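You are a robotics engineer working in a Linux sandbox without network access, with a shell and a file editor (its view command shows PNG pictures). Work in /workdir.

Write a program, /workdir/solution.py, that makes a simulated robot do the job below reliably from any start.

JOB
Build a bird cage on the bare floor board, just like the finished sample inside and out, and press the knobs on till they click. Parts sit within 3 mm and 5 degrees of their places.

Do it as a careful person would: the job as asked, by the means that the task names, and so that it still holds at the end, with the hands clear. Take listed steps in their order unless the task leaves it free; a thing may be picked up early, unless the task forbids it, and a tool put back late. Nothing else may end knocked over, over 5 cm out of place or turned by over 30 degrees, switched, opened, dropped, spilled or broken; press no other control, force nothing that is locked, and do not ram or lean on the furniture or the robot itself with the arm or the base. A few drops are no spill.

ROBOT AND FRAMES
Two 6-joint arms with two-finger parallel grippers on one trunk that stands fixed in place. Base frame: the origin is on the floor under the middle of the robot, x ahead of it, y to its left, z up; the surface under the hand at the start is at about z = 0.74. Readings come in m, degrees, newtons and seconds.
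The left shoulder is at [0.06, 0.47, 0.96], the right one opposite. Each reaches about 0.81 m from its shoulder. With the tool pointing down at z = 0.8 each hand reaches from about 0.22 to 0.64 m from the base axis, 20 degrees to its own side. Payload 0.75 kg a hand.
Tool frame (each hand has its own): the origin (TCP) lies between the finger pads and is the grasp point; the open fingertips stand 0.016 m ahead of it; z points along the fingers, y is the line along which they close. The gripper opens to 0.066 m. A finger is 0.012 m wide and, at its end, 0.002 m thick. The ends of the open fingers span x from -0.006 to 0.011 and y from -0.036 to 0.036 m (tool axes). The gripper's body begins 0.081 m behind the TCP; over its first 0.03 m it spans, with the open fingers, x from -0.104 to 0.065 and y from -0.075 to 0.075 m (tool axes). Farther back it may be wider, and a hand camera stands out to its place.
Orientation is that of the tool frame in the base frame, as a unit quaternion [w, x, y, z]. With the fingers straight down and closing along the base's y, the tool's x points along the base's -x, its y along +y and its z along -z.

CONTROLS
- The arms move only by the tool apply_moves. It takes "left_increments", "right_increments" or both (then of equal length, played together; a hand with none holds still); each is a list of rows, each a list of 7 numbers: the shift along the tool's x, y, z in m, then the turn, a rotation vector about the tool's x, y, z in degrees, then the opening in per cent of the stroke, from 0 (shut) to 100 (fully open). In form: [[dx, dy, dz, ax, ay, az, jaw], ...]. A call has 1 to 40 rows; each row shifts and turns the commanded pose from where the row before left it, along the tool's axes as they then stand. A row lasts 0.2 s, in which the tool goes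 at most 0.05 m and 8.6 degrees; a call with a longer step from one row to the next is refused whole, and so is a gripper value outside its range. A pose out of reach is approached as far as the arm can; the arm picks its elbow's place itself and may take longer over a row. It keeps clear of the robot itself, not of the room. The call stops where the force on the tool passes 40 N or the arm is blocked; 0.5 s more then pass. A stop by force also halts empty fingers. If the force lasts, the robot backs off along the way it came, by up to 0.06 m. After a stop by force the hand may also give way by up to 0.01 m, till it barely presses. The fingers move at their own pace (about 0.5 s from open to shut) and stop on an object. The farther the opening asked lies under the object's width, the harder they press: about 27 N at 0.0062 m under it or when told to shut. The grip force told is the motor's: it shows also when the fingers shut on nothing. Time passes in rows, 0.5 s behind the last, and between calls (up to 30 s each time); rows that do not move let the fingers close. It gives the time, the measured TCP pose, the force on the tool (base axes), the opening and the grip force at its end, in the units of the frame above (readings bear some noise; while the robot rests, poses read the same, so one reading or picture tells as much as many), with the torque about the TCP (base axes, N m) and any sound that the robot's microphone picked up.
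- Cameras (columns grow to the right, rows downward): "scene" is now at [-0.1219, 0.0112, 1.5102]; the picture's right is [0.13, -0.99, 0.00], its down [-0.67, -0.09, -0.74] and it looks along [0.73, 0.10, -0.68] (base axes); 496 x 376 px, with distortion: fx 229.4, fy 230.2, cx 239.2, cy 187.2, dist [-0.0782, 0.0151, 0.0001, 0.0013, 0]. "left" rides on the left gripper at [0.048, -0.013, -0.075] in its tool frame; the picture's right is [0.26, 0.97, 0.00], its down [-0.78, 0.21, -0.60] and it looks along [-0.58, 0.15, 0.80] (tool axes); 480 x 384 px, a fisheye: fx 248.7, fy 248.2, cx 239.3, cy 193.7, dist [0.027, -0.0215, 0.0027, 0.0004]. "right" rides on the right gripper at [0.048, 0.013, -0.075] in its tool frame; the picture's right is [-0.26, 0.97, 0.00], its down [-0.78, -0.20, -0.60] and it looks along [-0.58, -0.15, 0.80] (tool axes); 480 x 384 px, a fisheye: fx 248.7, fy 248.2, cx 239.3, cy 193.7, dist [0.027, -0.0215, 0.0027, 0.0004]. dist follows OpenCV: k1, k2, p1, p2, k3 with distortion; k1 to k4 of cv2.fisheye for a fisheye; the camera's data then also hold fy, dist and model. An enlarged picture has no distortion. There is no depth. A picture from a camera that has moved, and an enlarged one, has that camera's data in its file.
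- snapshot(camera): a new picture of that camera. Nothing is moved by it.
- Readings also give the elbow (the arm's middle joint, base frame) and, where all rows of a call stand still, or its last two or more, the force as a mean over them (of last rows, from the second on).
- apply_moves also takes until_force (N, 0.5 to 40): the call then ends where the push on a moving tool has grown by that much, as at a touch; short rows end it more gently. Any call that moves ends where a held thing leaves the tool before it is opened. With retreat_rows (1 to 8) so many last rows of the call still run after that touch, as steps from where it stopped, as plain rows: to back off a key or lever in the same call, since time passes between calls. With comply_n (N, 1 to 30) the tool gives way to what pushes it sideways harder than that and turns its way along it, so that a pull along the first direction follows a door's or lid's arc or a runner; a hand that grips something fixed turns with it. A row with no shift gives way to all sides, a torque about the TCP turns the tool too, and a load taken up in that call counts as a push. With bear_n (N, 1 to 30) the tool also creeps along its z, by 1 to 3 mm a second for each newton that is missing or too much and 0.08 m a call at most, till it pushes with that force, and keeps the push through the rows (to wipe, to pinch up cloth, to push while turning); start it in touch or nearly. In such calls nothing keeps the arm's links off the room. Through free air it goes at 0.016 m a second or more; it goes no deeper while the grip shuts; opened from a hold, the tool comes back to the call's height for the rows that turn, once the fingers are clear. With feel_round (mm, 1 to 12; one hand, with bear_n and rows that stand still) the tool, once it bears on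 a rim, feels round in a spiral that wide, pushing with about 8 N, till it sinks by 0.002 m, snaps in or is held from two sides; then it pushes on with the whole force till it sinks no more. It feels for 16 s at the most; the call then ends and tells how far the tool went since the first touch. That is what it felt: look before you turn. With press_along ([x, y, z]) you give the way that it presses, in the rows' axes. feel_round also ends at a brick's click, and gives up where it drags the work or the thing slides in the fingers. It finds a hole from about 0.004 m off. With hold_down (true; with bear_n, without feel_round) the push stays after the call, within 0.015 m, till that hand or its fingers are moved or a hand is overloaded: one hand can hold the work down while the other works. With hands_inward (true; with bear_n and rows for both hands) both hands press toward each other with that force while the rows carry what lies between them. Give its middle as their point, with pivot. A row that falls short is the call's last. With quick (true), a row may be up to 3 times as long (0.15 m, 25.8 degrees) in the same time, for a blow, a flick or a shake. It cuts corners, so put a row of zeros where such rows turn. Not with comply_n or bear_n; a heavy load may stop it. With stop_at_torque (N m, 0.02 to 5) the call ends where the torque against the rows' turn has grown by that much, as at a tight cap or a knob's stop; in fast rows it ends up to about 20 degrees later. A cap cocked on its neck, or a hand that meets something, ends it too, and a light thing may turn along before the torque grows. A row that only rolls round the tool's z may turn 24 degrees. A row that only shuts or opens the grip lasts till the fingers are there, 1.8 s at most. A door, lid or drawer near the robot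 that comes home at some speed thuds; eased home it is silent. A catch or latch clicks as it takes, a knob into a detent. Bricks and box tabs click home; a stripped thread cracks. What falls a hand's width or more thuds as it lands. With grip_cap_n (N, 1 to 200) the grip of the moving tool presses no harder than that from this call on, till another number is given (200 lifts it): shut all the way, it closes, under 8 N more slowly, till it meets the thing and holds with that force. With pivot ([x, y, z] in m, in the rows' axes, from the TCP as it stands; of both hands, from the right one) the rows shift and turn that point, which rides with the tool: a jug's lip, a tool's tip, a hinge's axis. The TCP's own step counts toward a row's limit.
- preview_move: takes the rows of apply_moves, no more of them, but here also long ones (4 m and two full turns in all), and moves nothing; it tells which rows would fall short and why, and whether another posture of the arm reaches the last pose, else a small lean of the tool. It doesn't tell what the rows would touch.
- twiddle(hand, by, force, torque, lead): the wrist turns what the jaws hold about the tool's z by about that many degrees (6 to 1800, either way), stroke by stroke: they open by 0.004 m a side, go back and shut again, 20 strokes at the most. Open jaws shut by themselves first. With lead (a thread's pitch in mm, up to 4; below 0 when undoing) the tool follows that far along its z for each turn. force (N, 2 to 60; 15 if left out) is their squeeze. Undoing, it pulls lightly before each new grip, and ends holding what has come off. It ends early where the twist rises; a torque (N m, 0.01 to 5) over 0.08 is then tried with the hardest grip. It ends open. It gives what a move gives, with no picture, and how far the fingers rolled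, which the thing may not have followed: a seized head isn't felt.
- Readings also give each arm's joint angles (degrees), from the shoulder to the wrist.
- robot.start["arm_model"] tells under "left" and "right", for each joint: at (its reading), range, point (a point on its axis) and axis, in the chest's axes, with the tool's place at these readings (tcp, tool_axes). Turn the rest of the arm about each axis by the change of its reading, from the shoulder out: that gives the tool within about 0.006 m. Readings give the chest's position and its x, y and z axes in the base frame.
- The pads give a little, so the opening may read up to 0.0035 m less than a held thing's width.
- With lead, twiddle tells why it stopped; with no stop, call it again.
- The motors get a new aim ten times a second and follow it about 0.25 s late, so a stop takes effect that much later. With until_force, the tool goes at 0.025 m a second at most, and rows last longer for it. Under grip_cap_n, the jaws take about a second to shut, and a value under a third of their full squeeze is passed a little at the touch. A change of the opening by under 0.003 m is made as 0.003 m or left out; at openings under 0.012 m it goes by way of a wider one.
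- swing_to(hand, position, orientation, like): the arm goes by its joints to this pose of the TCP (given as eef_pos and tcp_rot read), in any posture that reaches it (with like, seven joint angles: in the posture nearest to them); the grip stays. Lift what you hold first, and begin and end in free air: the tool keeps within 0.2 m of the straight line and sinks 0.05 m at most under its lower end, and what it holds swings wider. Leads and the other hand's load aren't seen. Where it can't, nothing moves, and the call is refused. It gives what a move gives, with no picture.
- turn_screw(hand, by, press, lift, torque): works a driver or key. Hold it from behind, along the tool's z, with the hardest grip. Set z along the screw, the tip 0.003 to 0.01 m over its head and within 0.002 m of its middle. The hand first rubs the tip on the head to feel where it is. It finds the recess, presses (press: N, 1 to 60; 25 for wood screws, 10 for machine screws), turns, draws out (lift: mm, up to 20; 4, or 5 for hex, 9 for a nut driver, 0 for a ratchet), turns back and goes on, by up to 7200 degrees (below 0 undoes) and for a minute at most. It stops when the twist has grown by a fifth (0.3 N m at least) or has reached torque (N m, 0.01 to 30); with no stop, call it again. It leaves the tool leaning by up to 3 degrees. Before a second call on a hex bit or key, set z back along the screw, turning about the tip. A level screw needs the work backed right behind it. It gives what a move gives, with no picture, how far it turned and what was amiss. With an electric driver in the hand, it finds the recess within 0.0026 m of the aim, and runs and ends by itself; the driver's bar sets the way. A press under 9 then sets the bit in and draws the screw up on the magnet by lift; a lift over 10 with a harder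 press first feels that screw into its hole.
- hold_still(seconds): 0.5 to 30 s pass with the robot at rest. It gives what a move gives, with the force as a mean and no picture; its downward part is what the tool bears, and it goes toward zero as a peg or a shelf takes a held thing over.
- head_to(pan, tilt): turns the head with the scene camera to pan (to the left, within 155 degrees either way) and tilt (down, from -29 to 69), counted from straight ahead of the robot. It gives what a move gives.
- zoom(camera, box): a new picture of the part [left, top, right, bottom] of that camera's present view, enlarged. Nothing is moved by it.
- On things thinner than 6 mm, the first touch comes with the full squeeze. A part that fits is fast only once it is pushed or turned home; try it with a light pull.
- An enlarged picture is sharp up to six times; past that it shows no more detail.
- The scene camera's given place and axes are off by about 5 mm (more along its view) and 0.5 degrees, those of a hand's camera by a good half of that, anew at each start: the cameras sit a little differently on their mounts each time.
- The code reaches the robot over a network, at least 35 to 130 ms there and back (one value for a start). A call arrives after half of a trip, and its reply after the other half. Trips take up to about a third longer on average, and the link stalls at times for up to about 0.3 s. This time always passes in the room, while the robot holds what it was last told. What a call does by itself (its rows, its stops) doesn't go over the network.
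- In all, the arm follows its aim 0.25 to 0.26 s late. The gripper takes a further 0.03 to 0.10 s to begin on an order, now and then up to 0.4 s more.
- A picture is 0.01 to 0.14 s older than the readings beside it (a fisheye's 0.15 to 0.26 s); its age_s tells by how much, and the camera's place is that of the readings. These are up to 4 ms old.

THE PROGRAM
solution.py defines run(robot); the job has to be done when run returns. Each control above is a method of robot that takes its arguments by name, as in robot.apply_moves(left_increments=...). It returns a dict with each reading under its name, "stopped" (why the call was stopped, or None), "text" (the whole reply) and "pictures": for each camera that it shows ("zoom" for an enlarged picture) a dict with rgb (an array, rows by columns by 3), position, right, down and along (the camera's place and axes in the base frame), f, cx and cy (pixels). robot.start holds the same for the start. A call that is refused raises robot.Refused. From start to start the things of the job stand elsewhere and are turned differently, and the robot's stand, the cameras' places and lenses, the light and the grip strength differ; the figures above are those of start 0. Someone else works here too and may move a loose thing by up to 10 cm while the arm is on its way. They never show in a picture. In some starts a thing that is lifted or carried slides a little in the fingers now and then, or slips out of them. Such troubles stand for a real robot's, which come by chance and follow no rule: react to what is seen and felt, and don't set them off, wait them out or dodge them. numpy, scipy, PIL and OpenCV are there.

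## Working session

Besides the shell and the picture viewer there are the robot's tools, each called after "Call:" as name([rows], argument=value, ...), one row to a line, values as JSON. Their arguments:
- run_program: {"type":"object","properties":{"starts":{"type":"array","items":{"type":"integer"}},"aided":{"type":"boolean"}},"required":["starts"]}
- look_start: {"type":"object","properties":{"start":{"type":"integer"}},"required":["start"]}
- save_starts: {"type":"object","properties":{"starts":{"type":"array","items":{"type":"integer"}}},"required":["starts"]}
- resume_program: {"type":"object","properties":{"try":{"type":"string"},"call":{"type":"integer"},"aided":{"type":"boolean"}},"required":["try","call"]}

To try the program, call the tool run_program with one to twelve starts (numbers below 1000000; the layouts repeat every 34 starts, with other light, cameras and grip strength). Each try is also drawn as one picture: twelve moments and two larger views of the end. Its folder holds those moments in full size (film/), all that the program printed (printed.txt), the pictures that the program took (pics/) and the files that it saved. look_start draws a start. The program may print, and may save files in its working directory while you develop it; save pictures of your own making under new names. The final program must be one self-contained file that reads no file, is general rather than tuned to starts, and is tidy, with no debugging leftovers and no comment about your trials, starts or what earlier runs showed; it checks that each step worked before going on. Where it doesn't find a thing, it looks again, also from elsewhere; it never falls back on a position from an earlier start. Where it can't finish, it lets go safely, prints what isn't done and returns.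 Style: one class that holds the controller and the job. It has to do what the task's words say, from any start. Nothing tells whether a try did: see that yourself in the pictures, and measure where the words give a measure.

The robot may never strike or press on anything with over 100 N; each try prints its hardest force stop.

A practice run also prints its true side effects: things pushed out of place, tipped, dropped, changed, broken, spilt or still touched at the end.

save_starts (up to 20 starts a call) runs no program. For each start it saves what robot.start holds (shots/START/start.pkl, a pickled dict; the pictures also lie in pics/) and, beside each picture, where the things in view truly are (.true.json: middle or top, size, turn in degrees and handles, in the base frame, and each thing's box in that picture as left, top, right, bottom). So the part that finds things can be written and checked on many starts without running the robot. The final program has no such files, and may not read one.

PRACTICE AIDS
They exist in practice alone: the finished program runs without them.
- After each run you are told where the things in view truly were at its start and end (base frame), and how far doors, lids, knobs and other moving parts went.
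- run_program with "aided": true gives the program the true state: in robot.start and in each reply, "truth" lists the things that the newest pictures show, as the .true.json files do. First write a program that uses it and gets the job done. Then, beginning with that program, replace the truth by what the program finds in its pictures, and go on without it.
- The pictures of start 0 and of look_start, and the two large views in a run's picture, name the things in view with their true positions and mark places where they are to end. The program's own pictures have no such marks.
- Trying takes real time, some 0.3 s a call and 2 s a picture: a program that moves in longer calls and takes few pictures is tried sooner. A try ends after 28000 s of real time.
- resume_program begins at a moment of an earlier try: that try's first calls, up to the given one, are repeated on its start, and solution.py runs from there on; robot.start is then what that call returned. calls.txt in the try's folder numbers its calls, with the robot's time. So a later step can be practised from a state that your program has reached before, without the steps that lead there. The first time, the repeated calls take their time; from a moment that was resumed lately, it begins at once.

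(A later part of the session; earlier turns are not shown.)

```bash
cd /workdir; cat src/h_job.py
```

```text
    # ------------------------------------------------------------ taking and putting down

    def confirm(self, thing):
        """Look at a thing that should be about where it is believed to be, and at what it stands with."""
        for arm in self.arms:
            if arm.held is thing:
                return self.sight(arm, [samples(thing)], 1, 5)
        lead = thing.parent or thing
        group = [thing] + [other for other in self.group_of(lead) if other is not thing and other in self.things]
        rolls = lead.kind == "knob" and lies(lead)
        loosen(self.belief, lead, (1.5, 1.5, 0), (0, 0, 5 if rolls else 0.5))
        views = self.views_of(samples(thing), group if thing is lead else [thing], 0.03)
        if rolls:
            good = self.best_of([thing], spun(thing, world(thing), 45), views, (4, 4, 0), (0, 0, 15), 0.45)
        else:
            good = self.match(views, group).good
        if not good and thing in self.loose_and_small():
            self.forget(thing)
            self.find(thing, views[::-1])
            found = thing in self.things
            good = found and self.match(self.views_of(samples(thing), [thing], 0.03), [thing], fair_match(thing) + 0.15).good
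            if not good and (found or self.setbacks):
                self.lose(thing)
        elif not good and thing is lead and thing.kind in RESTS:
            self.forget(thing)
        elif not good and (lead in (thing, self.board) or self.match(views, group[1:], 0.6).good):
            self.lose(thing)
        if not good:
            raise RuntimeError(f"the {thing.name} isn't where it was")
        return self.tell_ends(thing, views)

    def tell_ends(self, part, views):
        """After a mishap, check which end of the cup is the open one: its outline is the same either way."""
        if part.kind == "cup" and self.setbacks:
            self.best_of([part], [world(part), world(part) @ shift(z=CUP_HEIGHT * MM) @ about(1, 180)], views, 0.5, 0.5, 0.2)

    def approach(self, plan):
        """Bring the open fingers to just before their grip."""
        if not self.other(plan.arm).held:
            self.park(self.other(plan.arm))
        plan.arm.opening = plan.how.opening
        self.set_jaws(plan.arm, plan.how.opening, plan.how.squeeze)
        self.travel(plan.arm, plan.take)

    def reach(self, plan):
        """Bring the fingers round a thing, after a last look at it."""
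        arm, part = plan.arm, plan.part
        self.approach(plan)
        self.confirm(part)
        moved = difference(world(part) @ plan.grip, plan.start @ plan.grip)
        if length(moved[:3]) > 0.012 or length(moved[3:]) > 20 * DEG:
            raise RuntimeError(f"the {part.name} has moved")
        grip = world(part) @ plan.grip
        self.slide(arm, grip @ shift(z=-0.6 * BACK_OFF), grip)
        if not self.settle(arm, grip, [PINCH], 0.0012) and length(difference(world(arm.tool), grip)[:3]) > 0.004:
            raise RuntimeError(f"the fingers don't get round the {part.name}")

    def settle(self, arm, tool, points, tolerance, tries=3):
        """Correct the arm until points of the tool's frame are where they would be with the tool at this pose."""
        for attempt in range(tries + 1):
            if np.abs((apply(world(arm.tool), points) - apply(tool, points)) * (1, 1, 0.5)).max() < tolerance:
                return True
            if attempt < tries:
                self.slide(arm, tool, pace=0.1)
        return False

    def take(self, plan):
        """Grip a part and lift it, or take it over from the other hand, unless it is held already."""
        arm, giver, part, how = plan.arm, self.other(plan.arm), plan.part, plan.how
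        if arm.held is part:
            return
        self.reach(plan)
        if how.by_tips:
            self.slide(arm, shift(z=-0.006) @ world(arm.tool), pace=0.1, touching=True)  # down onto what it lies on
        self.set_jaws(arm, 0)
        if not -0.008 < arm.width - how.width < 0.007 or arm.width < 0.001:
            raise RuntimeError(f"the fingers missed the {part.name}")
        attach(part, arm.tool)
        arm.held, arm.grip_width, arm.failures = part, arm.width, 0
        # The pads square the part up and centre it between them.
        off = difference(pose(-PINCH) @ part.local @ plan.grip @ pose(PINCH), np.eye(4)) * (1, 0, 1, 0, 1, 0)
        part.local = pose(PINCH + off[:3], rot(off[3:])) @ pose(-PINCH) @ inv(plan.grip)
        self.slacken(arm, 3, afresh=True)
        if giver.held is part:
            giver.held = None
            self.let_go(giver, giver.opening)
        else:
            self.slide(arm, shift(z=how.lift) @ world(arm.tool), pace=0.25, touching=True)
            self.withdraw(arm)

    def hand_over(self, plan):
        self.setbacks += 1  # a detour, which must not go on for ever
        self.take(plan)
        self.travel(plan.arm, plan.hover)
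        self.take(plan.onward)
        self.park(plan.arm)

    def slacken(self, arm, scale, afresh=False):
        """Allow for the held part to have slid and turned between the pads."""
        T = world(arm.tool)
        loosen(self.belief, arm.held, scale * np.array((0.5, 0.15, 0.5)), scale * np.array((0.25, 0.8, 0.25)), T, afresh,
               apply(T, PINCH))

    def sight(self, arm, patches, slack, tries=1):
        """See the held part anew together with the cage, round each patch of points.

        Of the ways in which it may have sunk and turned between the pads, at least so many are tried.
        """
        part, cage = arm.held, self.group_of(self.board)
        views = [view for points in patches for view in self.views_of(points, [part, *cage])]
        memory, best, score = remember(self.belief), None, 0
        down = unit(-world(arm.tool)[2, :3] * (1, 0, 1)) * MM
        for number, (sunk, turn, scale) in enumerate(((0, 0, slack), (0, 0, 5), (7, 0, 4), (14, 0, 4), (21, 0, 4), (0, 0, 12),
                                                      (0, 20, 10), (0, -20, 10), (0, 40, 10), (0, -40, 10))):
            if number >= tries and score > (1.7 if number < 5 else 1.4) * fair_match(part):
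                break
            part.local = pose(PINCH + sunk * down) @ about(1, turn) @ pose(-PINCH) @ part.local
            self.slacken(arm, scale)
            if number:
                self.match(views, [part])
            result = self.match(views, [part, *cage])
            worth = result.match[part.name] - bool(number) * 0.7 / np.sqrt(result.count[part.name] + 9) - abs(turn) / 300
            if result.good and worth > score:
                best, score, (hits, count) = remember(self.belief), worth, tally(result, cage)
            recall(self.belief, memory)
        if not best:
            raise RuntimeError(f"the {part.name} isn't seen in the fingers")
        if hits < 0.35 * count - 30:
            raise RuntimeError("the board isn't where it was")
        recall(self.belief, best)
        if tries > 1:
            self.tell_ends(part, views)

    @staticmethod
    def tool_for(arm, T):
        """The tool's pose that brings the held part to this one."""
        return T @ inv(arm.held.local)

    def let_go(self, arm, width):
        """Open the fingers a little and back off along them."""
        if arm.held:
            attach(arm.held, None)
            arm.held = None
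        arm.opening = width
        self.set_jaws(arm, width)
        self.slide(arm, world(arm.tool) @ shift(z=-BACK_OFF), touching=True)

    def put_down(self, plan):
        goal = plan.goal @ plan.grip
        self.travel(plan.arm, plan.hover)
        self.slide(plan.arm, shift(z=0.008) @ goal, shift(z=0.0005) @ goal, pace=0.25, touching=True)
        self.let_go(plan.arm, plan.how.opening)

    def shed(self, arm):
        """Lay down what a hand holds, any way up, so that it can be looked for and taken anew."""
        plan = self.plan_aside(arm.held, anyhow=True)
        if not np.isfinite(plan.cost):
            raise RuntimeError(f"there is no spot to lay the {arm.held.name} down")
        self.put_down(plan)
        self.lose(plan.part)

    def lay_aside(self, plan):
        part = plan.part
        self.take(plan)
        self.put_down(plan)
        put(part, at_rest(part, world(part)))
        loosen(self.belief, part, (3, 3, 0), (0, 0, 4), afresh=True)
        self.confirm(part)

    # ------------------------------------------------------------ dragging

    def pull(self, plan):
        """Drag the board or a rack along the plan's path."""
        arm, thing = plan.arm, plan.part
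        self.reach(plan)
        hooked = plan.how.opening < plan.how.width
        self.set_jaws(arm, plan.how.width + 0.008 if hooked else 0)
        grip = inv(world(thing)) @ world(arm.tool)
        tools = shift(z=-0.009 * hooked) @ plan.path @ grip  # a hook has to bear down, or it rides out of the recess
        end = tools[-1]
        self.slide(arm, shift(z=-0.009 * hooked) @ world(arm.tool), *tools, pace=0.4, touching=True)
        beyond = nudged(end, difference(end, world(arm.tool)) * (1, 1, 0, 0, 0, 1))  # the soft arm trails under the load
        if self.line(arm, beyond) is not None:
            self.slide(arm, beyond, pace=0.3, touching=True)
        self.slide(arm, world(arm.tool), touching=True)
        T, pivot = world(arm.tool) @ inv(grip), world(arm.tool)[:3, 3]
        put(thing, flat(*T[:2, 3], 0, heading(T[:, 0])) @ RESTS[thing.kind])
        self.let_go(arm, plan.how.opening)
        slips = pose(pivot) @ about(2, np.arange(-40, 41, 10)) @ pose(-pivot) @ world(thing)
        if not self.best_of(self.group_of(thing), slips, self.views_of(samples(thing), [thing], 0.04), (5, 5, 0), (0, 0, 4)):
            self.forget(thing)

    def drag(self, thing, how, goal):
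        """Lay a thing that is in the way aside, or else pull the board or a rack toward a goal."""
        sweep = self.sweep(thing, goal, how)
        plan = cheapest(self.plan_aside(part, swept(thing, sweep.path)) for part in sweep.in_way)
        if np.isfinite(plan.cost):
            return self.lay_aside(plan)
        # What stays in the way gets shoved along, so it must not come near the table's edge.
        safe = np.cumprod(self.on_table(sweep.path, samples(thing, np.eye(4))) > 0.08) if sweep.in_way else 1
        plan = self.plan_pull(thing, how, sweep.path[:None if np.all(safe) else max(safe.sum(), 2)])
        self.pulls += 1
        if not np.isfinite(plan.cost):
            raise RuntimeError(f"the {thing.name} can't be dragged within reach")
        self.pull(plan)
        for part in sweep.in_way:
            self.forget(part)
        return None

    def move_board(self):
        """Bring the board nearer to its site; if that takes many pulls, settle for a site with less turning."""
        if self.pulls in (5, 8, 11):
            self.site = self.building_site()
        nearer = pose(self.site[:3, 3], world(self.board)) if self.setbacks % 3 == 2 else self.pinch_site()
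        if nearer is None:
            self.drag(self.board, HANDLING["board"], self.site)
        else:
            self.drag(self.board, HANDLING["hooked board"], nearer)

    # ------------------------------------------------------------ fitting the parts

    def watch(self, arm, points, depth):
        """Bring the other hand's camera to where it sees the points from the side, clear of the arm's way."""
        way = [swept(part, [shift(z=-depth) @ world(part) @ shift(z=z) for z in (0, -BACK_OFF)])
               for part in arm.body[-3:]]

        def aslant(ways, _):
            return 2 * np.abs(ways[:, 0]) + 4 * np.abs(ways[:, 2] + 0.55)

        self.go_to_see(self.other(arm), points, preference=aslant, but=[arm.held, self.board],
                       keep_off=[np.concatenate(boxes) for boxes in zip(*way)])

    def beside_pegs(self, arm, plan):
        """Joint angles that hold a wall a little to one side of its place over the posts, clear of their pegs."""
        tools = [pose(0.022 * side * plan.goal[:3, 1]) @ self.links_at(arm, plan.hover)[6] for side in (1, -1)]
        joints = self.joints_for(arm, np.array(tools))[:, int(plan.hover[4] < 0)]
        return joints[np.nan_to_num(awkwardness(joints), nan=np.inf).argmin()]

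    def home_of(self, part, seated):
        """A part's pose when it is seated so on the board; the roof and the knobs go where their pegs stand."""
        T = world(self.board) @ seated
        if part.kind in ("roof", "knob"):
            pegs = np.array([apply(world(post), UP * PEG_TOP * MM)[:2] for post in self.placed("post")])
            T[:2, 3] = pegs.mean(0) if part.kind == "roof" else pegs[length(pegs - T[:2, 3]).argmin()]
        return T

    def fit_part(self, plan):
        """Take a part and put it in its place on the board."""
        arm, part, how = plan.arm, plan.part, plan.how
        seated = inv(world(self.board)) @ plan.goal
        self.take(plan)
        self.travel(arm, self.beside_pegs(arm, plan) if "wall" in part.kind else plan.hover)
        mouth = apply(shift(z=how.depth) @ world(self.board) @ seated, feet_of(part))
        self.watch(arm, mouth, how.hover + how.depth - how.drop)
        loosen(self.belief, self.board, (0.7, 0.7, 0), (0, 0, 0.3))
        self.sight(arm, [np.vstack([mouth, samples(part)])], 1, 5)
        slid = difference(inv(part.local), plan.grip)
        if length(slid[:3]) > 0.008 or length(slid[3:]) > 10 * DEG:
            raise RuntimeError(f"the {part.name} has slid in the fingers")
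        if "wall" in part.kind:
            self.thread_wall(arm, seated)
        else:
            self.plug(arm, seated, how.depth, mouth)
            self.slide(arm, self.tool_for(arm, shift(z=how.drop) @ self.home_of(part, seated)), pace=0.2, touching=True)
        self.let_go(arm, how.width + 0.01)
        self.seat(part, self.board, self.home_of(part, seated))
        plan.place.part, self.setbacks = part, 0
        self.confirm(part)

    def plug(self, arm, seated, depth, mouth):
        """Start the held part in its socket or on its pegs: try a short way, and look whether it has gone in."""
        part, feet = arm.held, feet_of(arm.held)

        def tool_at(height, aside=(0, 0)):
            return self.tool_for(arm, shift(*np.multiply(aside, MM), depth + height * MM) @ self.home_of(part, seated))

        def look(slack):
            self.sight(arm, [np.vstack([mouth, samples(part)])] + [mouth] * (part.kind in ("post", "perch")), slack)
            return apply(world(part), feet)[:, 2].max() - mouth[0, 2]

        for miss in ((0, 0), (0, 0), (1, 1), (-1, -1), (1, -1), (-1, 1), (0, 0)):
            self.slide(arm, tool_at(4, miss), pace=0.2)
            look(0.3)
            self.settle(arm, tool_at(3, miss), apply(part.local, feet), 0.0008)
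            self.slide(arm, tool_at(-7, miss), pace=0.12, touching=True)
            loosen(self.belief, self.board, (0.3, 0.3, 0), (0, 0, 0.1))
            height = look(2)
            off = inv(world(self.board) @ seated) @ world(part) #DEV
            print("   plug off", round(height / MM, 1), off[:3, 3] / MM, rotvec(off) / DEG, "tool", difference(world(arm.tool), tool_at(-7))[:3] / MM)
            if height < -0.0035:
                return
            self.slide(arm, shift(z=0.012) @ world(arm.tool), pace=0.2, touching=True)
        raise RuntimeError(f"the {part.name} doesn't go in")

    def thread_wall(self, arm, seated):
        """Bring the held wall into the grooves of its two posts, one corner after the other, and lower it level."""
        wall = arm.held
        half = wall.shape.halves[0, 0]
        feet = np.array([(-half, 0, 0), (half, 0, 0)])
        posts = [min(self.placed("post"), key=lambda post: length(post.local[:3, 3] - foot)) for foot in apply(seated, feet)]
        sides = [np.rint(post.local[:3, :3].T @ inward) for post, inward in zip(posts, (seated[:3, 0], -seated[:3, 0]))]

        def grooves():
            """The ends of the grooves' floors at the posts' tops, in the frame of the wall's place."""
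            return np.array([apply(inv(seated) @ post.local, (GROOVE_FLOOR * side + UP * POST_HEIGHT) * MM)
                             for post, side in zip(posts, sides)])

        def tool_at(heights, along=0.0, across=(0, 0)):
            """In mm: the corners' heights over the posts, the shift along the wall, and each corner's shift across."""
            ends = mouths + MM * np.c_[(0, 0), across, heights]
            way = unit(ends[1] - ends[0])
            side = unit(np.cross(UP, way))
            axes = np.array([way, side, np.cross(way, side)]).T
            return self.tool_for(arm, world(self.board) @ seated @ pose(ends.mean(0) + along * MM * way, axes))

        def look(slack, sway):
            """How far each corner stands clear of its groove's floor, aside from its middle, and above it (mm)."""
            for post in posts:
                loosen(self.belief, post, (0.1, 0.1, 0), (sway, sway, 0.3), world(post))
            self.sight(arm, [end + CUBE * 0.008 for end in apply(world(self.board) @ seated, grooves())], slack)
            offs = (apply(inv(world(self.board) @ seated) @ world(wall), feet) - grooves()) * [(1, 1, 1), (-1, 1, 1)] / MM
            print("   corners", offs.ravel(), "posts", (grooves() - mouths)[:, :2].ravel() / MM)
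            return offs

        def lowered(depth, leeway):
            """Lower the wall, and look: a corner that has left its groove runs down the post and pushes it aside."""
            self.slide(arm, tool_at((-depth, -depth)), pace=0.1 + depth / 900, touching=True)
            if depth > 20:
                self.settle(arm, tool_at((-depth, -depth)), apply(wall.local, feet), 0.001, 2)
            offs = look(1.5, 0.6 + depth / 100)
            return max(offs[:, 0].sum() - 2.7, np.abs(offs[:, 1]).max() - 1.6) < leeway and offs[:, 2].max() < 8 - depth

        mouths, entered = grooves(), 0
        self.slide(arm, tool_at((12, 12)), pace=0.15)
        for miss in (0, 0, 0, 0, 0.6, -0.6, 0, 1.2, -1.2, 0.6, -0.6, 0, 0):
            heights, along, across = (((3, 11), 1.3, (miss, 0)), ((-5, 3), -0.9, (0, miss)))[entered]
            self.slide(arm, tool_at(heights, along, across), pace=0.1, touching=bool(entered))
            look(0.3, 0.3)
            mouths[entered:] = grooves()[entered:]
            self.settle(arm, tool_at(heights, along, across), apply(wall.local, feet[[entered]]), 0.0006, 4)
            self.slide(arm, tool_at(np.subtract(heights, 8), along, across), pace=0.08, touching=True)
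            entered = int(np.sum(np.cumprod(look(1.5, 0.6)[:, 2] < -2)))
            if entered == 2:
                if lowered(18, 0.6):
                    if lowered(55, 1.8) and (lowered(95, 0.8) or lowered(95, 2.8)):
                        return
                    break
                self.slide(arm, tool_at((6, 6)), pace=0.15, touching=True)
                entered = 0
        raise RuntimeError(f"the {wall.name} doesn't go into its grooves")

    def begun(self):
        return any(place.part for place in self.places)

    def placed(self, kind):
        return [place.part for place in self.places if place.kind == kind and place.part]

    def press(self, place):
        """Push on a knob with the fingertips, harder each time, until it is heard to click."""
        knob, how, clicks = place.part, HANDLING["pressed knob"], self.clicks
        place.tries += 1
        plan = self.plan(knob, how, self.offers(knob, how), world(knob)[None], how.lift)
        if not np.isfinite(plan.cost):
            raise RuntimeError(f"no hand gets at the {knob.name} to press it")
        arm = plan.arm
        self.approach(plan)
        self.confirm(knob)
        top = world(knob) @ plan.grip
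        self.slide(arm, shift(z=0.004) @ top)
        self.settle(arm, shift(z=0.003) @ top, [PINCH], 0.0008)
        self.slide(arm, shift(z=-0.001) @ top, pace=0.08, touching=True)
        for force in (22, 29, 36):
            if self.clicks > clicks or self.slide(arm, shift(z=-0.003) @ top, pace=0.02, force=-force * UP, touching=True):
                break
            print("   press", force, difference(world(arm.tool), top)[:3] / MM, self.last[arm.name + "_force"])
        place.fast = self.clicks > clicks
        self.slide(arm, shift(z=0.006) @ top, pace=0.05, touching=True)
        self.let_go(arm, how.opening)

    def lean_of(self, place):
        """The upright pose of the post in this place, and how far its peg is seen to stand off from there."""
        post, cage = place.part, self.group_of(self.board)
        upright = min(self.goals(place, world(self.board)), key=lambda T: length(difference(T, world(post))[3:]))
        around = apply(upright, (CUBE * (20, 20, 50) + UP * (POST_HEIGHT - 20)) * MM)
        leans = [upright @ about(2, way) @ shift(x=0.01) @ about(1, angle) @ shift(x=-0.01) @ about(2, -way)
                 for angle in (0, 3, 6, 9, 13) for way in np.linspace(0, 360, 2 * angle + 1, endpoint=False)]
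        for closely in (False, True):  # a lean along the head's line of sight is easily mistaken
            if closely:
                self.look_closely(around, 0.2, [post])
            views = self.views_of(around, cage)
            if closely:
                self.match(views, [thing for thing in cage if thing is not post])
            seen = (self.best_of([post], [upright], views, 0.3, (0.6, 0.6, 2), 0.74)
                    or self.best_of([post], leans, views, 0.5, (1.2, 1.2, 2), lead_by=12))
            off = apply(inv(upright) @ world(post), UP * PEG_TOP * MM)[:2]
            self.park_both()
            if seen and (closely or length(off) < 0.0025):
                return upright, off
        self.lose(post)
        raise RuntimeError(f"the {post.name} isn't seen in its place")

    def leaning_post(self):
        """A plan to take a post that has jammed askew by its peg and stand it up; None if all stand upright."""
        self.park_both()
        self.confirm(self.board)
        leans = [(place, *self.lean_of(place)) for place in self.places if place.kind == "post"]
        print("   leans", np.array([lean[2] for lean in leans]).ravel() / MM)
        for place, upright, off in sorted(leans, key=lambda lean: (lean[0].tries, -length(lean[2]))):
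            if length(off) > 0.0025 and place.tries < 4:
                how = handling("post", 8, 20, [(0, 0, PEG_TOP - 8)], heading(off) + np.array((-120, -90, -60, 60, 90, 120)),
                               range(0, 76, 15), leaning(20, 80), lift=5)
                plan = self.plan(place.part, how, self.offers(place.part, how), upright[None], how.lift)
                if np.isfinite(plan.cost):
                    place.tries += 1
                    loosen(self.belief, place.part, 0.3, (0.7, 0.7, 1), upright)
                    return plan
        return None

    def straighten(self, plan):
        arm, post = plan.arm, plan.part
        self.reach(plan)
        self.set_jaws(arm, 0)
        if not 0.003 < arm.width < 0.011:
            raise RuntimeError(f"the fingers missed the peg of the {post.name}")
        self.slide(arm, plan.goal @ inv(world(post)) @ world(arm.tool), pace=0.12, touching=True)
        self.seat(post, self.board, plan.goal)
        self.let_go(arm, plan.how.opening)

    # ------------------------------------------------------------ the job

    def next_step(self):
        """Do the next thing that is to be done."""
        held = [arm.held for arm in self.arms if arm.held]
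        if self.board not in self.things:
            raise RuntimeError("the board isn't found")
        for arm in self.arms:
            if len(arm.visited) < 4:
                return self.calibrate(arm)
            if arm.held and arm.failures >= (2 if arm.held.kind in ("knob", "cup") else 4):
                arm.failures -= 1
                return self.shed(arm)
        if self.site is None:
            self.search()
            self.site = self.building_site()
            for rack in self.racks:
                rack.home = world(rack).copy()
        if not self.begun() and not held:
            if self.displacement(world(self.board), self.site) > 0.3 + 0.06 * self.pulls:
                return self.move_board()
            plan = self.plan_clearing()
            if plan:
                return self.lay_aside(plan)
        for rack in self.racks:
            emptied = all(part.parent is self.board for part in self.parts if part.rack is rack)
            if emptied and rack.kind in HANDLING and self.displacement(world(rack), rack.home) > 1.2 and not held:
                return self.drag(rack, HANDLING[rack.kind], rack.home)
        for place in self.places:
            if place.part and not place.fast and place.tries < 3 and not held:
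                return self.press(place)
        places = next(filter(None, ([place for place in self.places if place.kind in stage and not place.part]
                                    for stage in STAGES)))
        parts = [part for part in self.parts if part in self.things and part.parent is not self.board
                 and any(place.kind == part.kind for place in places)]
        parts = [part for part in parts if part in held] or parts
        if "wall" in places[0].kind or places[0].kind == "roof":
            # A part that has stuck on its way in may be what holds the posts askew.
            stuck = [part for part in parts if part.parent is None and any(place for _, place in self.seats_near(part))]
            plan = cheapest(plan for part in stuck for plan in self.plans_for(part, places))
            if np.isfinite(plan.cost):
                return self.take(plan)
            plan = self.leaning_post()
            if plan:
                return self.straighten(plan)
        if not parts:
            self.gather()
            self.search()
            raise RuntimeError(f"no {places[0].kind} was at hand")
        plan = self.first_of([part for part in parts if part.parent is None] or parts, places)
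        if plan.cost > 3 and plan.part.kind in RESTS:
            aside = self.plan_aside(plan.part)
            if aside.cost < plan.cost + 1:
                with self.supposing([(plan.part, at_rest(plan.part, aside.goal))]):
                    later = cheapest(self.plans_for(plan.part, places)).cost
                if later + 2 < plan.cost or (plan.cost > 12 and plan.part.kind == "knob" and not lies(plan.part)):
                    return self.lay_aside(aside)
        if plan.cost > 6 and all(part is plan.part for part in held):
            passing = self.plan_handover(plan.part, [place for place in places if place.kind == plan.part.kind])
            rack = plan.part.parent
            if min(plan.cost, passing.cost) > 8 and rack and rack.kind in HANDLING:
                nearer = self.rack_site(plan.part)
                if nearer is not None:
                    return self.drag(rack, HANDLING[rack.kind], nearer)
            if passing.cost + 3 < plan.cost:
                return self.hand_over(passing)
        if not np.isfinite(plan.cost):
            if plan.part.parent is None:
                self.lose(plan.part)
            raise RuntimeError(f"the {plan.part.name} can't be brought to its place")
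        return self.fit_part(plan)

    def withdraw(self, arm):
        """Lift what a hand holds out of where it sticks, or else open the fingers and back them off."""
        if arm.held:
            part, rise = arm.held, self.way_out(arm.held)
            if rise and self.line(arm, shift(z=rise) @ world(arm.tool)) is None:
                self.let_go(arm, arm.opening)
                self.lose(part)
                raise RuntimeError(f"the {part.name} can't be lifted out with this grip")
            if rise:
                self.slide(arm, shift(z=rise) @ world(arm.tool), pace=0.2, touching=True)
        elif self.gaps(arm, arm.joints[None], self.obstacles(arm))[0] < 0.008 or arm.jaw == 0:
            self.let_go(arm, arm.opening)

    def attempt(self, step, *arguments):
        """Run a step, and tell whether it worked."""
        try:
            step(*arguments)
        except (RuntimeError, ValueError, self.robot.Refused) as trouble:
            print(trouble)
            return False
        return True

    def recover(self):
        """Get the hands clear after a step has failed."""
        self.setbacks += 1
        for arm in self.arms:
            arm.failures += 1
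            self.attempt(self.withdraw, arm)
            if not arm.held:
                self.attempt(self.park, arm)

    def retire(self, arm):
        """Lay down what a hand still holds, and take the arm away."""
        if arm.held:
            self.shed(arm)
        self.park(arm)

    def build(self):
        self.look_round()
        for _ in range(90):
            if self.setbacks > 10 or all(place.part and (place.fast or place.tries >= 3) for place in self.places):
                break
            if not (self.attempt(self.review) and self.attempt(self.next_step)):
                self.recover()
        for arm in self.arms:
            if not self.attempt(self.retire, arm):
                self.attempt(self.withdraw, arm)
                self.attempt(self.retire, arm)
        undone = [f"a {place.kind} isn't in its place" if not place.part else f"the {place.part.name} hasn't clicked"
                  for place in self.places if not (place.part and place.fast)]
        print("Not done: " + "; ".join(undone) if undone else "The cage is built.")
```

```bash
cd /workdir; cat src/f_look.py
```

```text
    # ------------------------------------------------------------ looking

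    def scenery(self):
        return self.things + self.arms[0].body + self.arms[1].body

    @staticmethod
    def view_of(camera, lens):
        view = SimpleNamespace(lens=lens, camera=camera, rgb=lens["rgb"].astype(np.float32))
        tint = colour_cast(view) if len(camera.tints) < 9 else None
        if tint is not None:
            camera.tints.append(tint)
            camera.tint = np.median(camera.tints, 0)
        return view

    def picture(self, camera, points=None, margin=0.02):
        """A new view, enlarged round the points where that gains something."""
        whole = SimpleNamespace(lens=camera.lens, camera=camera)
        size, half = np.array(camera.lens["rgb"].shape[1::-1]), np.inf
        if points is not None:
            uv = np.clip(pixels(whole, points), 0, size)
            scale = camera.lens["f"] / length(np.mean(points, 0) - world(camera)[:3, 3])
            half = max(np.ptp(uv, axis=0).max() / 2 + margin * scale, 0.045 * scale, 40)
        if half < 135:
            middle = np.clip((uv.min(0) + uv.max(0)) / 2, half, size - half)
            box = np.r_[middle - half, middle + half].astype(int).tolist()
            lens = self.call("zoom", camera=camera.name, box=box)["pictures"]["zoom"]
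        else:
            lens = self.call("snapshot", camera=camera.name)["pictures"][camera.name]
        for arm in self.arms:
            if arm.camera is camera:
                self.refine_joints(arm, lens_pose(lens) @ inv(arm.bracket), 0.02)
        return self.view_of(camera, lens)

    def shows(self, camera, points, but=()):
        """Which of the points a camera sees, through the given things if need be."""
        whole = SimpleNamespace(lens=camera.lens, camera=camera, rgb=camera.lens["rgb"])
        eye = world(camera)[:3, 3]
        depth = cast([thing for thing in self.scenery() if thing not in but], eye, unit(points - eye)).depth
        return in_picture(whole, points, 15) & (depth > length(points - eye) - 0.012)

    def match(self, views, targets, least=None):
        """Fit the targets to the views; the belief stays as it was unless the first, with its riders, matches well."""
        memory = remember(self.belief)
        result = fit(self.belief, views, self.scenery(), targets)
        hits, count = tally(result, [thing for thing in targets if rides_on(thing, targets[0])])
        result.good = hits > (least or fair_match(targets[0])) * count and result.strain < (12 if result.overall > 0.7 else 7)
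        if not result.good:
            recall(self.belief, memory)
        return result

    def best_of(self, group, poses, views, place, turn, least=0.42, lead_by=0):
        """Try poses for the first of a group of things, each with so much doubt, and keep the one that fits best.

        It has to have so many more marks on edges than the least share of them; else the belief stays as it was.
        """
        lead, best, most = group[0], None, lead_by
        loosen(self.belief, lead, 0, 0)
        memory = remember(self.belief)
        for T in poses:
            put(lead, T)
            loosen(self.belief, lead, place, turn, afresh=True)
            hits, count = tally(fit(self.belief, views, self.scenery(), group), group)
            if hits - least * (count + 8) > most:
                best, most = remember(self.belief), hits - least * (count + 8)
            recall(self.belief, memory)
        if best:
            recall(self.belief, best)
        return most if best else 0

    def viewpoints(self, arm, points, distance, preference=None, but=(), keep_off=None):
        """Joint angles, the best first, from which the hand's camera sees the points well."""
        count, middle = 3000, points.mean(0)
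        turns = (about(2, self.chance.uniform(-180, 180, count)) @ about(1, self.chance.uniform(110, 175, count))
                 @ about(2, self.chance.uniform(-180, 180, count)))
        ways, ranges = turns[:, :3, 2].copy(), distance * self.chance.uniform(1, 1.5, count)
        eyes = middle - ways * ranges[:, None]
        tools = turns @ about(1, 20) @ about(0, -5 * arm.side)
        tools[:, :3, 3] = eyes - tools[:, :3, :3] @ arm.camera.local[:3, 3]
        joints = self.joints_for(arm, tools)[:, 0]
        cost = awkwardness(joints) + 0.7 * length((joints - arm.joints) * JOINT_SWEEP) + 2 * ranges / distance
        cost = np.nan_to_num(cost + (preference(ways, joints) if preference else 0), nan=np.inf, posinf=np.inf)
        order = [k for k in np.argsort(cost)[:500] if np.isfinite(cost[k])]
        obstacles = self.obstacles(arm)
        if keep_off is not None:
            obstacles = [np.concatenate(pair) for pair in zip(obstacles, keep_off)]
        order = np.array(order, int)[self.loaded_gaps(arm, joints[order], obstacles) > 0.03][:40] if order else []
        if not len(order):
            return []
        blockers = [thing for thing in self.things + self.other(arm).body if thing not in but]
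        for k in order:
            depth = cast(blockers, eyes[k], unit(points - eyes[k])).depth
            cost[k] += 5 * np.mean(depth < length(points - eyes[k]) - 0.012)
        return joints[order[np.argsort(cost[order])]]

    def go_to_see(self, arm, points, distance=0.2, **wishes):
        for joints in self.viewpoints(arm, points, distance, **wishes)[:3]:
            if self.route(arm, joints) is not None:
                self.travel(arm, joints)
                return True
        return False

    def look_closely(self, points, distance, but):
        """Bring the camera of a free hand, the nearer one if it can, to where it sees the points."""
        arms = sorted(self.arms, key=lambda arm: arm.side * points[:, 1].mean())
        return any(not arm.held and self.go_to_see(arm, points, distance, but=but) for arm in arms)

    # ------------------------------------------------------------ finding the things

    def missing(self):
        return [thing for thing in self.kit if thing.parent is None and thing not in self.things]

    def forget(self, lead):
        self.things = [thing for thing in self.things if not rides_on(thing, lead)]
        self.stale = True

    def lose(self, part):
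        """Take it that a part has left the fingers, its rack or its place, and may now lie any way."""
        attach(part, None)
        self.forget(part)
        self.fallen.append(part)
        for place in self.places:
            place.part = None if place.part is part else place.part

    def clear_of(self, lead, T, others):
        """Whether a thing could stand at this pose without going through the others."""
        return self.room(lead, T[None], boxes_of(others))[0] > -0.008

    def find(self, lead, views):
        """Look for a thing that rests on the table as usual, with those that ride on it."""
        group, known, others = self.group_of(lead), list(self.things), self.scenery()
        small = np.ptp(corners(group), axis=0).max() < 0.08
        self.things += group
        loosen(self.belief, lead, 0, 0)
        memory = remember(self.belief)
        for view in views:
            starts = about(2, self.chance.uniform(0, 360, 20000)) @ RESTS[lead.kind]
            poses = likely_poses([view], [unexplained(view, others)], group, starts, (1, 1, 0, 0, 0, 1), self.edge, self.chance)
            poses = [T for T, _ in poses if self.clear_of(lead, T, known)] if small else [world(lead), *(T for T, _ in poses)]
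            poses = [turned_round for T in poses for turned_round in spun(lead, T, 45 if lead.kind == "knob" else 180)]
            if self.best_of(group, poses, [view], *(((4, 4, 0), (0, 0, 20)) if small else ((7, 7, 0), (0, 0, 4)))):
                found = world(lead).copy()
                recall(self.belief, memory)
                put(lead, found)
                loosen(self.belief, lead, (4, 4, 0) if small else (8, 8, 0), (0, 0, 15 if small else 2), afresh=True)
                if self.match([self.picture(view.camera, corners(group))], group, 0.5).good:
                    return
        self.forget(lead)

    def guesses(self, part, views):
        """Poses in which a fallen part would explain colours in the views, on the table or on top of things."""
        starts = fallen_poses(part, 20000, self.chance)
        tops = [0, 0, 0, 0, 0.008, 0.02, 0.02] + [0.02 + ROOF_TOP * MM] * len(self.placed("roof"))
        starts[:, 2, 3] += self.chance.choice(tops, len(starts))
        likes = [unexplained(view, self.scenery()) for view in views]
        freedom = np.array([1, 1, 1, 1, 1, 1] if len(views) > 1 else [1, 1, 0.2, 0.3, 0.3, 1])
        return likely_poses(views, likes, [part], starts, freedom, self.edge, self.chance)

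    def seats_near(self, part):
        """The seats, in its rack or on the board, that a part is near to: their poses and places, the nearest first."""
        seats = [(T, place) for place in self.places if place.kind == part.kind and not place.part
                 for T in self.goals(place, world(self.board))]
        seats += [(world(part.rack) @ part.racked, None)] if part.rack in self.things else []
        offs = [difference(T, world(part)) * (1, 1, 0.3, 0.03, 0.03, 0.03) for T, _ in seats]
        return [seats[k] for k in np.argsort([length(off) for off in offs]) if length(offs[k]) < 0.04]

    def find_fallen(self, part, views):
        """Look closely for a part that may lie any way: where it was last, and where the views show its colours."""
        last, middle, small = world(part).copy(), middle_of(part), part.kind in ("knob", "cup")
        seats = [T for T, _ in self.seats_near(part)[:1]]
        under = seats or [shift(z=TABLE_Z - samples(part)[:, 2].min()) @ last]
        leads = [(T, 0.7) for T in under if T[0, 3] > self.edge(T[1, 3])]
        leads += [guess for view in views for guess in self.guesses(part, [view])]
        leads = [(T, worth - 0.6 * length((T - last)[:2, 3])) for T, worth in leads]
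        tried = []
        for rough, worth in sorted(leads, key=lambda lead: -lead[1]):
            if worth < 0.1 or len(tried) > 2 or any(length(apply(rough, middle) - spot) < 0.06 for spot in tried):
                continue
            tried.append(apply(rough, middle))
            points = samples(part, rough)
            self.look_closely(points, 0.2 if small else 0.25, [self.board])
            close = self.views_of(points, self.things, 0.1)[::-1]
            poses = [T for k in range(len(close)) for T, _ in self.guesses(part, close[k:] + close[:k])[:2 if small else 4]]
            if small and poses:
                close = self.views_of(samples(part, poses[0]), self.things, 0.04)
                stands = [np.eye(4), about(1, 180), *(about(2, np.arange(0, 360, 45)) @ about(1, 90))]
                poses = [pose(apply(T, middle)) @ stand @ pose(-middle) for T in poses for stand in stands]
            poses += [T @ askew for T in seats for askew in ill_seated(part)]
            self.things.append(part)
            if self.best_of([part], poses, close, 4, 15 if small else 4, fair_match(part) + 0.1, 25):
                self.fallen = [other for other in self.fallen if other is not part]
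                return self.count_in(part)
            self.things.remove(part)
        return None

    def count_in(self, part):
        """Take a part that is found sitting in its rack or in a free place as seated there."""
        for T, place in self.seats_near(part)[:1]:
            off = np.abs(difference(T, world(part)))
            if off[:3].max() < 0.003 and off[3:5].max() < 5 * DEG and off[5] < 16 * DEG:
                self.seat(part, self.board if place else part.rack, T)
                if place:
                    place.part = part

    def look_for_missing(self, views, whole=()):
        for lead in self.missing():
            if lead not in self.fallen and lead.kind in RESTS:
                self.find(lead, views if lead.kind in ("knob", "cup") else [*whole, *views])
        for part in self.missing():
            if part in self.parts and self.site is not None and self.board in self.things:
                self.find_fallen(part, views)
                if part in self.fallen and part.kind in RESTS:
                    self.find(part, views)

    def table_view(self, low, high):
        spots = np.array([(x, y, TABLE_Z) for x in (0.22, 0.88) for y in (low, high)])
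        return self.picture(self.head, spots, 0)

    def table_views(self):
        return [self.table_view(y - 0.2, y + 0.2) for y in (0.0, -0.36, 0.36)]

    def misplaced(self, views):
        """The large things on the table that don't show where they are believed to be."""
        out = []
        for lead in self.kit:
            if lead.parent is None and lead in self.things and lead not in [self.sample] + self.loose_and_small():
                memory = remember(self.belief)
                loosen(self.belief, lead, (1, 1, 0), (0, 0, 0.5))
                group = [thing for thing in self.group_of(lead) if thing in self.things]
                hits, count = tally(fit(self.belief, views, self.scenery(), group), group)
                recall(self.belief, memory)
                print("   audit", lead.name, round(hits / (count + 1e-9), 2), count)
                if count > 9 and hits < (0.42 if len(group) > 1 else 0.35) * count:
                    out.append(lead)
        return out

    def review(self):
        """Check that the large things are where they are believed to be, and look for whatever has gone astray."""
        if self.stale or self.misplaced(self.table_views()):
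            self.gather()

    def gather(self):
        """With the arms out of the way, look over the table for the things whose places aren't known."""
        self.park_both()
        views = self.table_views()
        for lead in self.misplaced(views):
            self.forget(lead)
        self.look_for_missing(views, [self.table_view(-0.5, 0.55)])
        self.stale = False

    def search(self):
        """Look for the missing things with the hands' cameras, at the spots that the head doesn't see."""
        spots = np.array([(x, y, TABLE_Z + 0.01) for x in np.arange(0.27, 0.75, 0.025) for y in np.arange(-0.6, 0.6, 0.025)])
        spots = spots[least_gaps(np.array([[pose(spot)] for spot in spots]), np.zeros((1, 3)), boxes_of(self.things)) > 0.008]
        spots = spots[~self.shows(self.head, spots)]
        while len(spots) and self.missing():
            near = length(spots[:, None] - spots) < 0.09
            patch = near[near.sum(1).argmax()]
            arm = self.arms[int(spots[patch, 1].mean() < 0)]
            if self.go_to_see(arm, spots[patch], 0.22):
                patch |= self.shows(arm.camera, spots) & (length(spots - world(arm.camera)[:3, 3]) < 0.35)
                self.look_for_missing([self.picture(arm.camera)])
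            spots = spots[~patch]
        self.stale = False

    def look_round(self):
        """Place the hands' cameras by the fingers that they see, and turn the head to the table."""
        for arm in self.arms:
            self.match([self.view_of(arm.camera, arm.camera.lens)], arm.fingers)
            loosen(self.belief, arm.camera, (0.15, 0.15, 0.6), 0, world(arm.tool))
            self.swing(arm, self.parking(arm))
        self.call("head_to", pan=0, tilt=48)
        lens = self.call("snapshot", camera="scene")["pictures"]["scene"]
        self.head = self.new_camera("scene", lens)
        loosen(self.belief, self.head, (5, 5, 8), 0.5, world(self.head))
        self.edge = table_edge(self.view_of(self.head, lens))

    def calibrate(self, arm):
        """Find the joints' errors from views of the known things, taken in postures that differ much."""
        def sameness(_, joints):
            visited = [self.parking(arm)] + arm.visited
            return -np.minimum(length((joints[:, None] - visited) * (2, 1, 1, 1, 1, 0.5)).min(1), 90) / 30

        while len(arm.visited) < 4:
            if not self.go_to_see(arm, corners([self.board]), 0.28, preference=sameness):
                raise RuntimeError(f"the {arm.name} hand gets no view of the board")
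            targets = [thing for thing in self.kit if thing in self.things and thing.kind != "knob"]
            if not self.match([self.picture(arm.camera)], targets).good:
                raise RuntimeError("the board isn't where it was")
            arm.visited.append(arm.joints)
        self.park(arm)

    def seat(self, part, holder, T):
        """Take it that the part sits in its holder at this pose, but for its play."""
        part.parent = holder
        put(part, T)
        place, turn = PLAY[part.kind.split()[-1]]
        loosen(self.belief, part, place, turn, T, afresh=True)
        if holder.kind == "wall rack":
            loosen(self.belief, part, (2, 0, 0), (2, 0, 0), T)

    def views_of(self, points, but=(), margin=0.02):
        """Views from all cameras that have a fair share of the points in sight."""
        views = []
        for camera in [self.head] + [arm.camera for arm in self.arms]:
            seen = self.shows(camera, points, but)
            if seen.mean() > 0.25 and (camera is self.head or length(world(camera)[:3, 3] - points.mean(0)) < 0.42):
                views.append(self.picture(camera, points[seen], margin))
        return views
```

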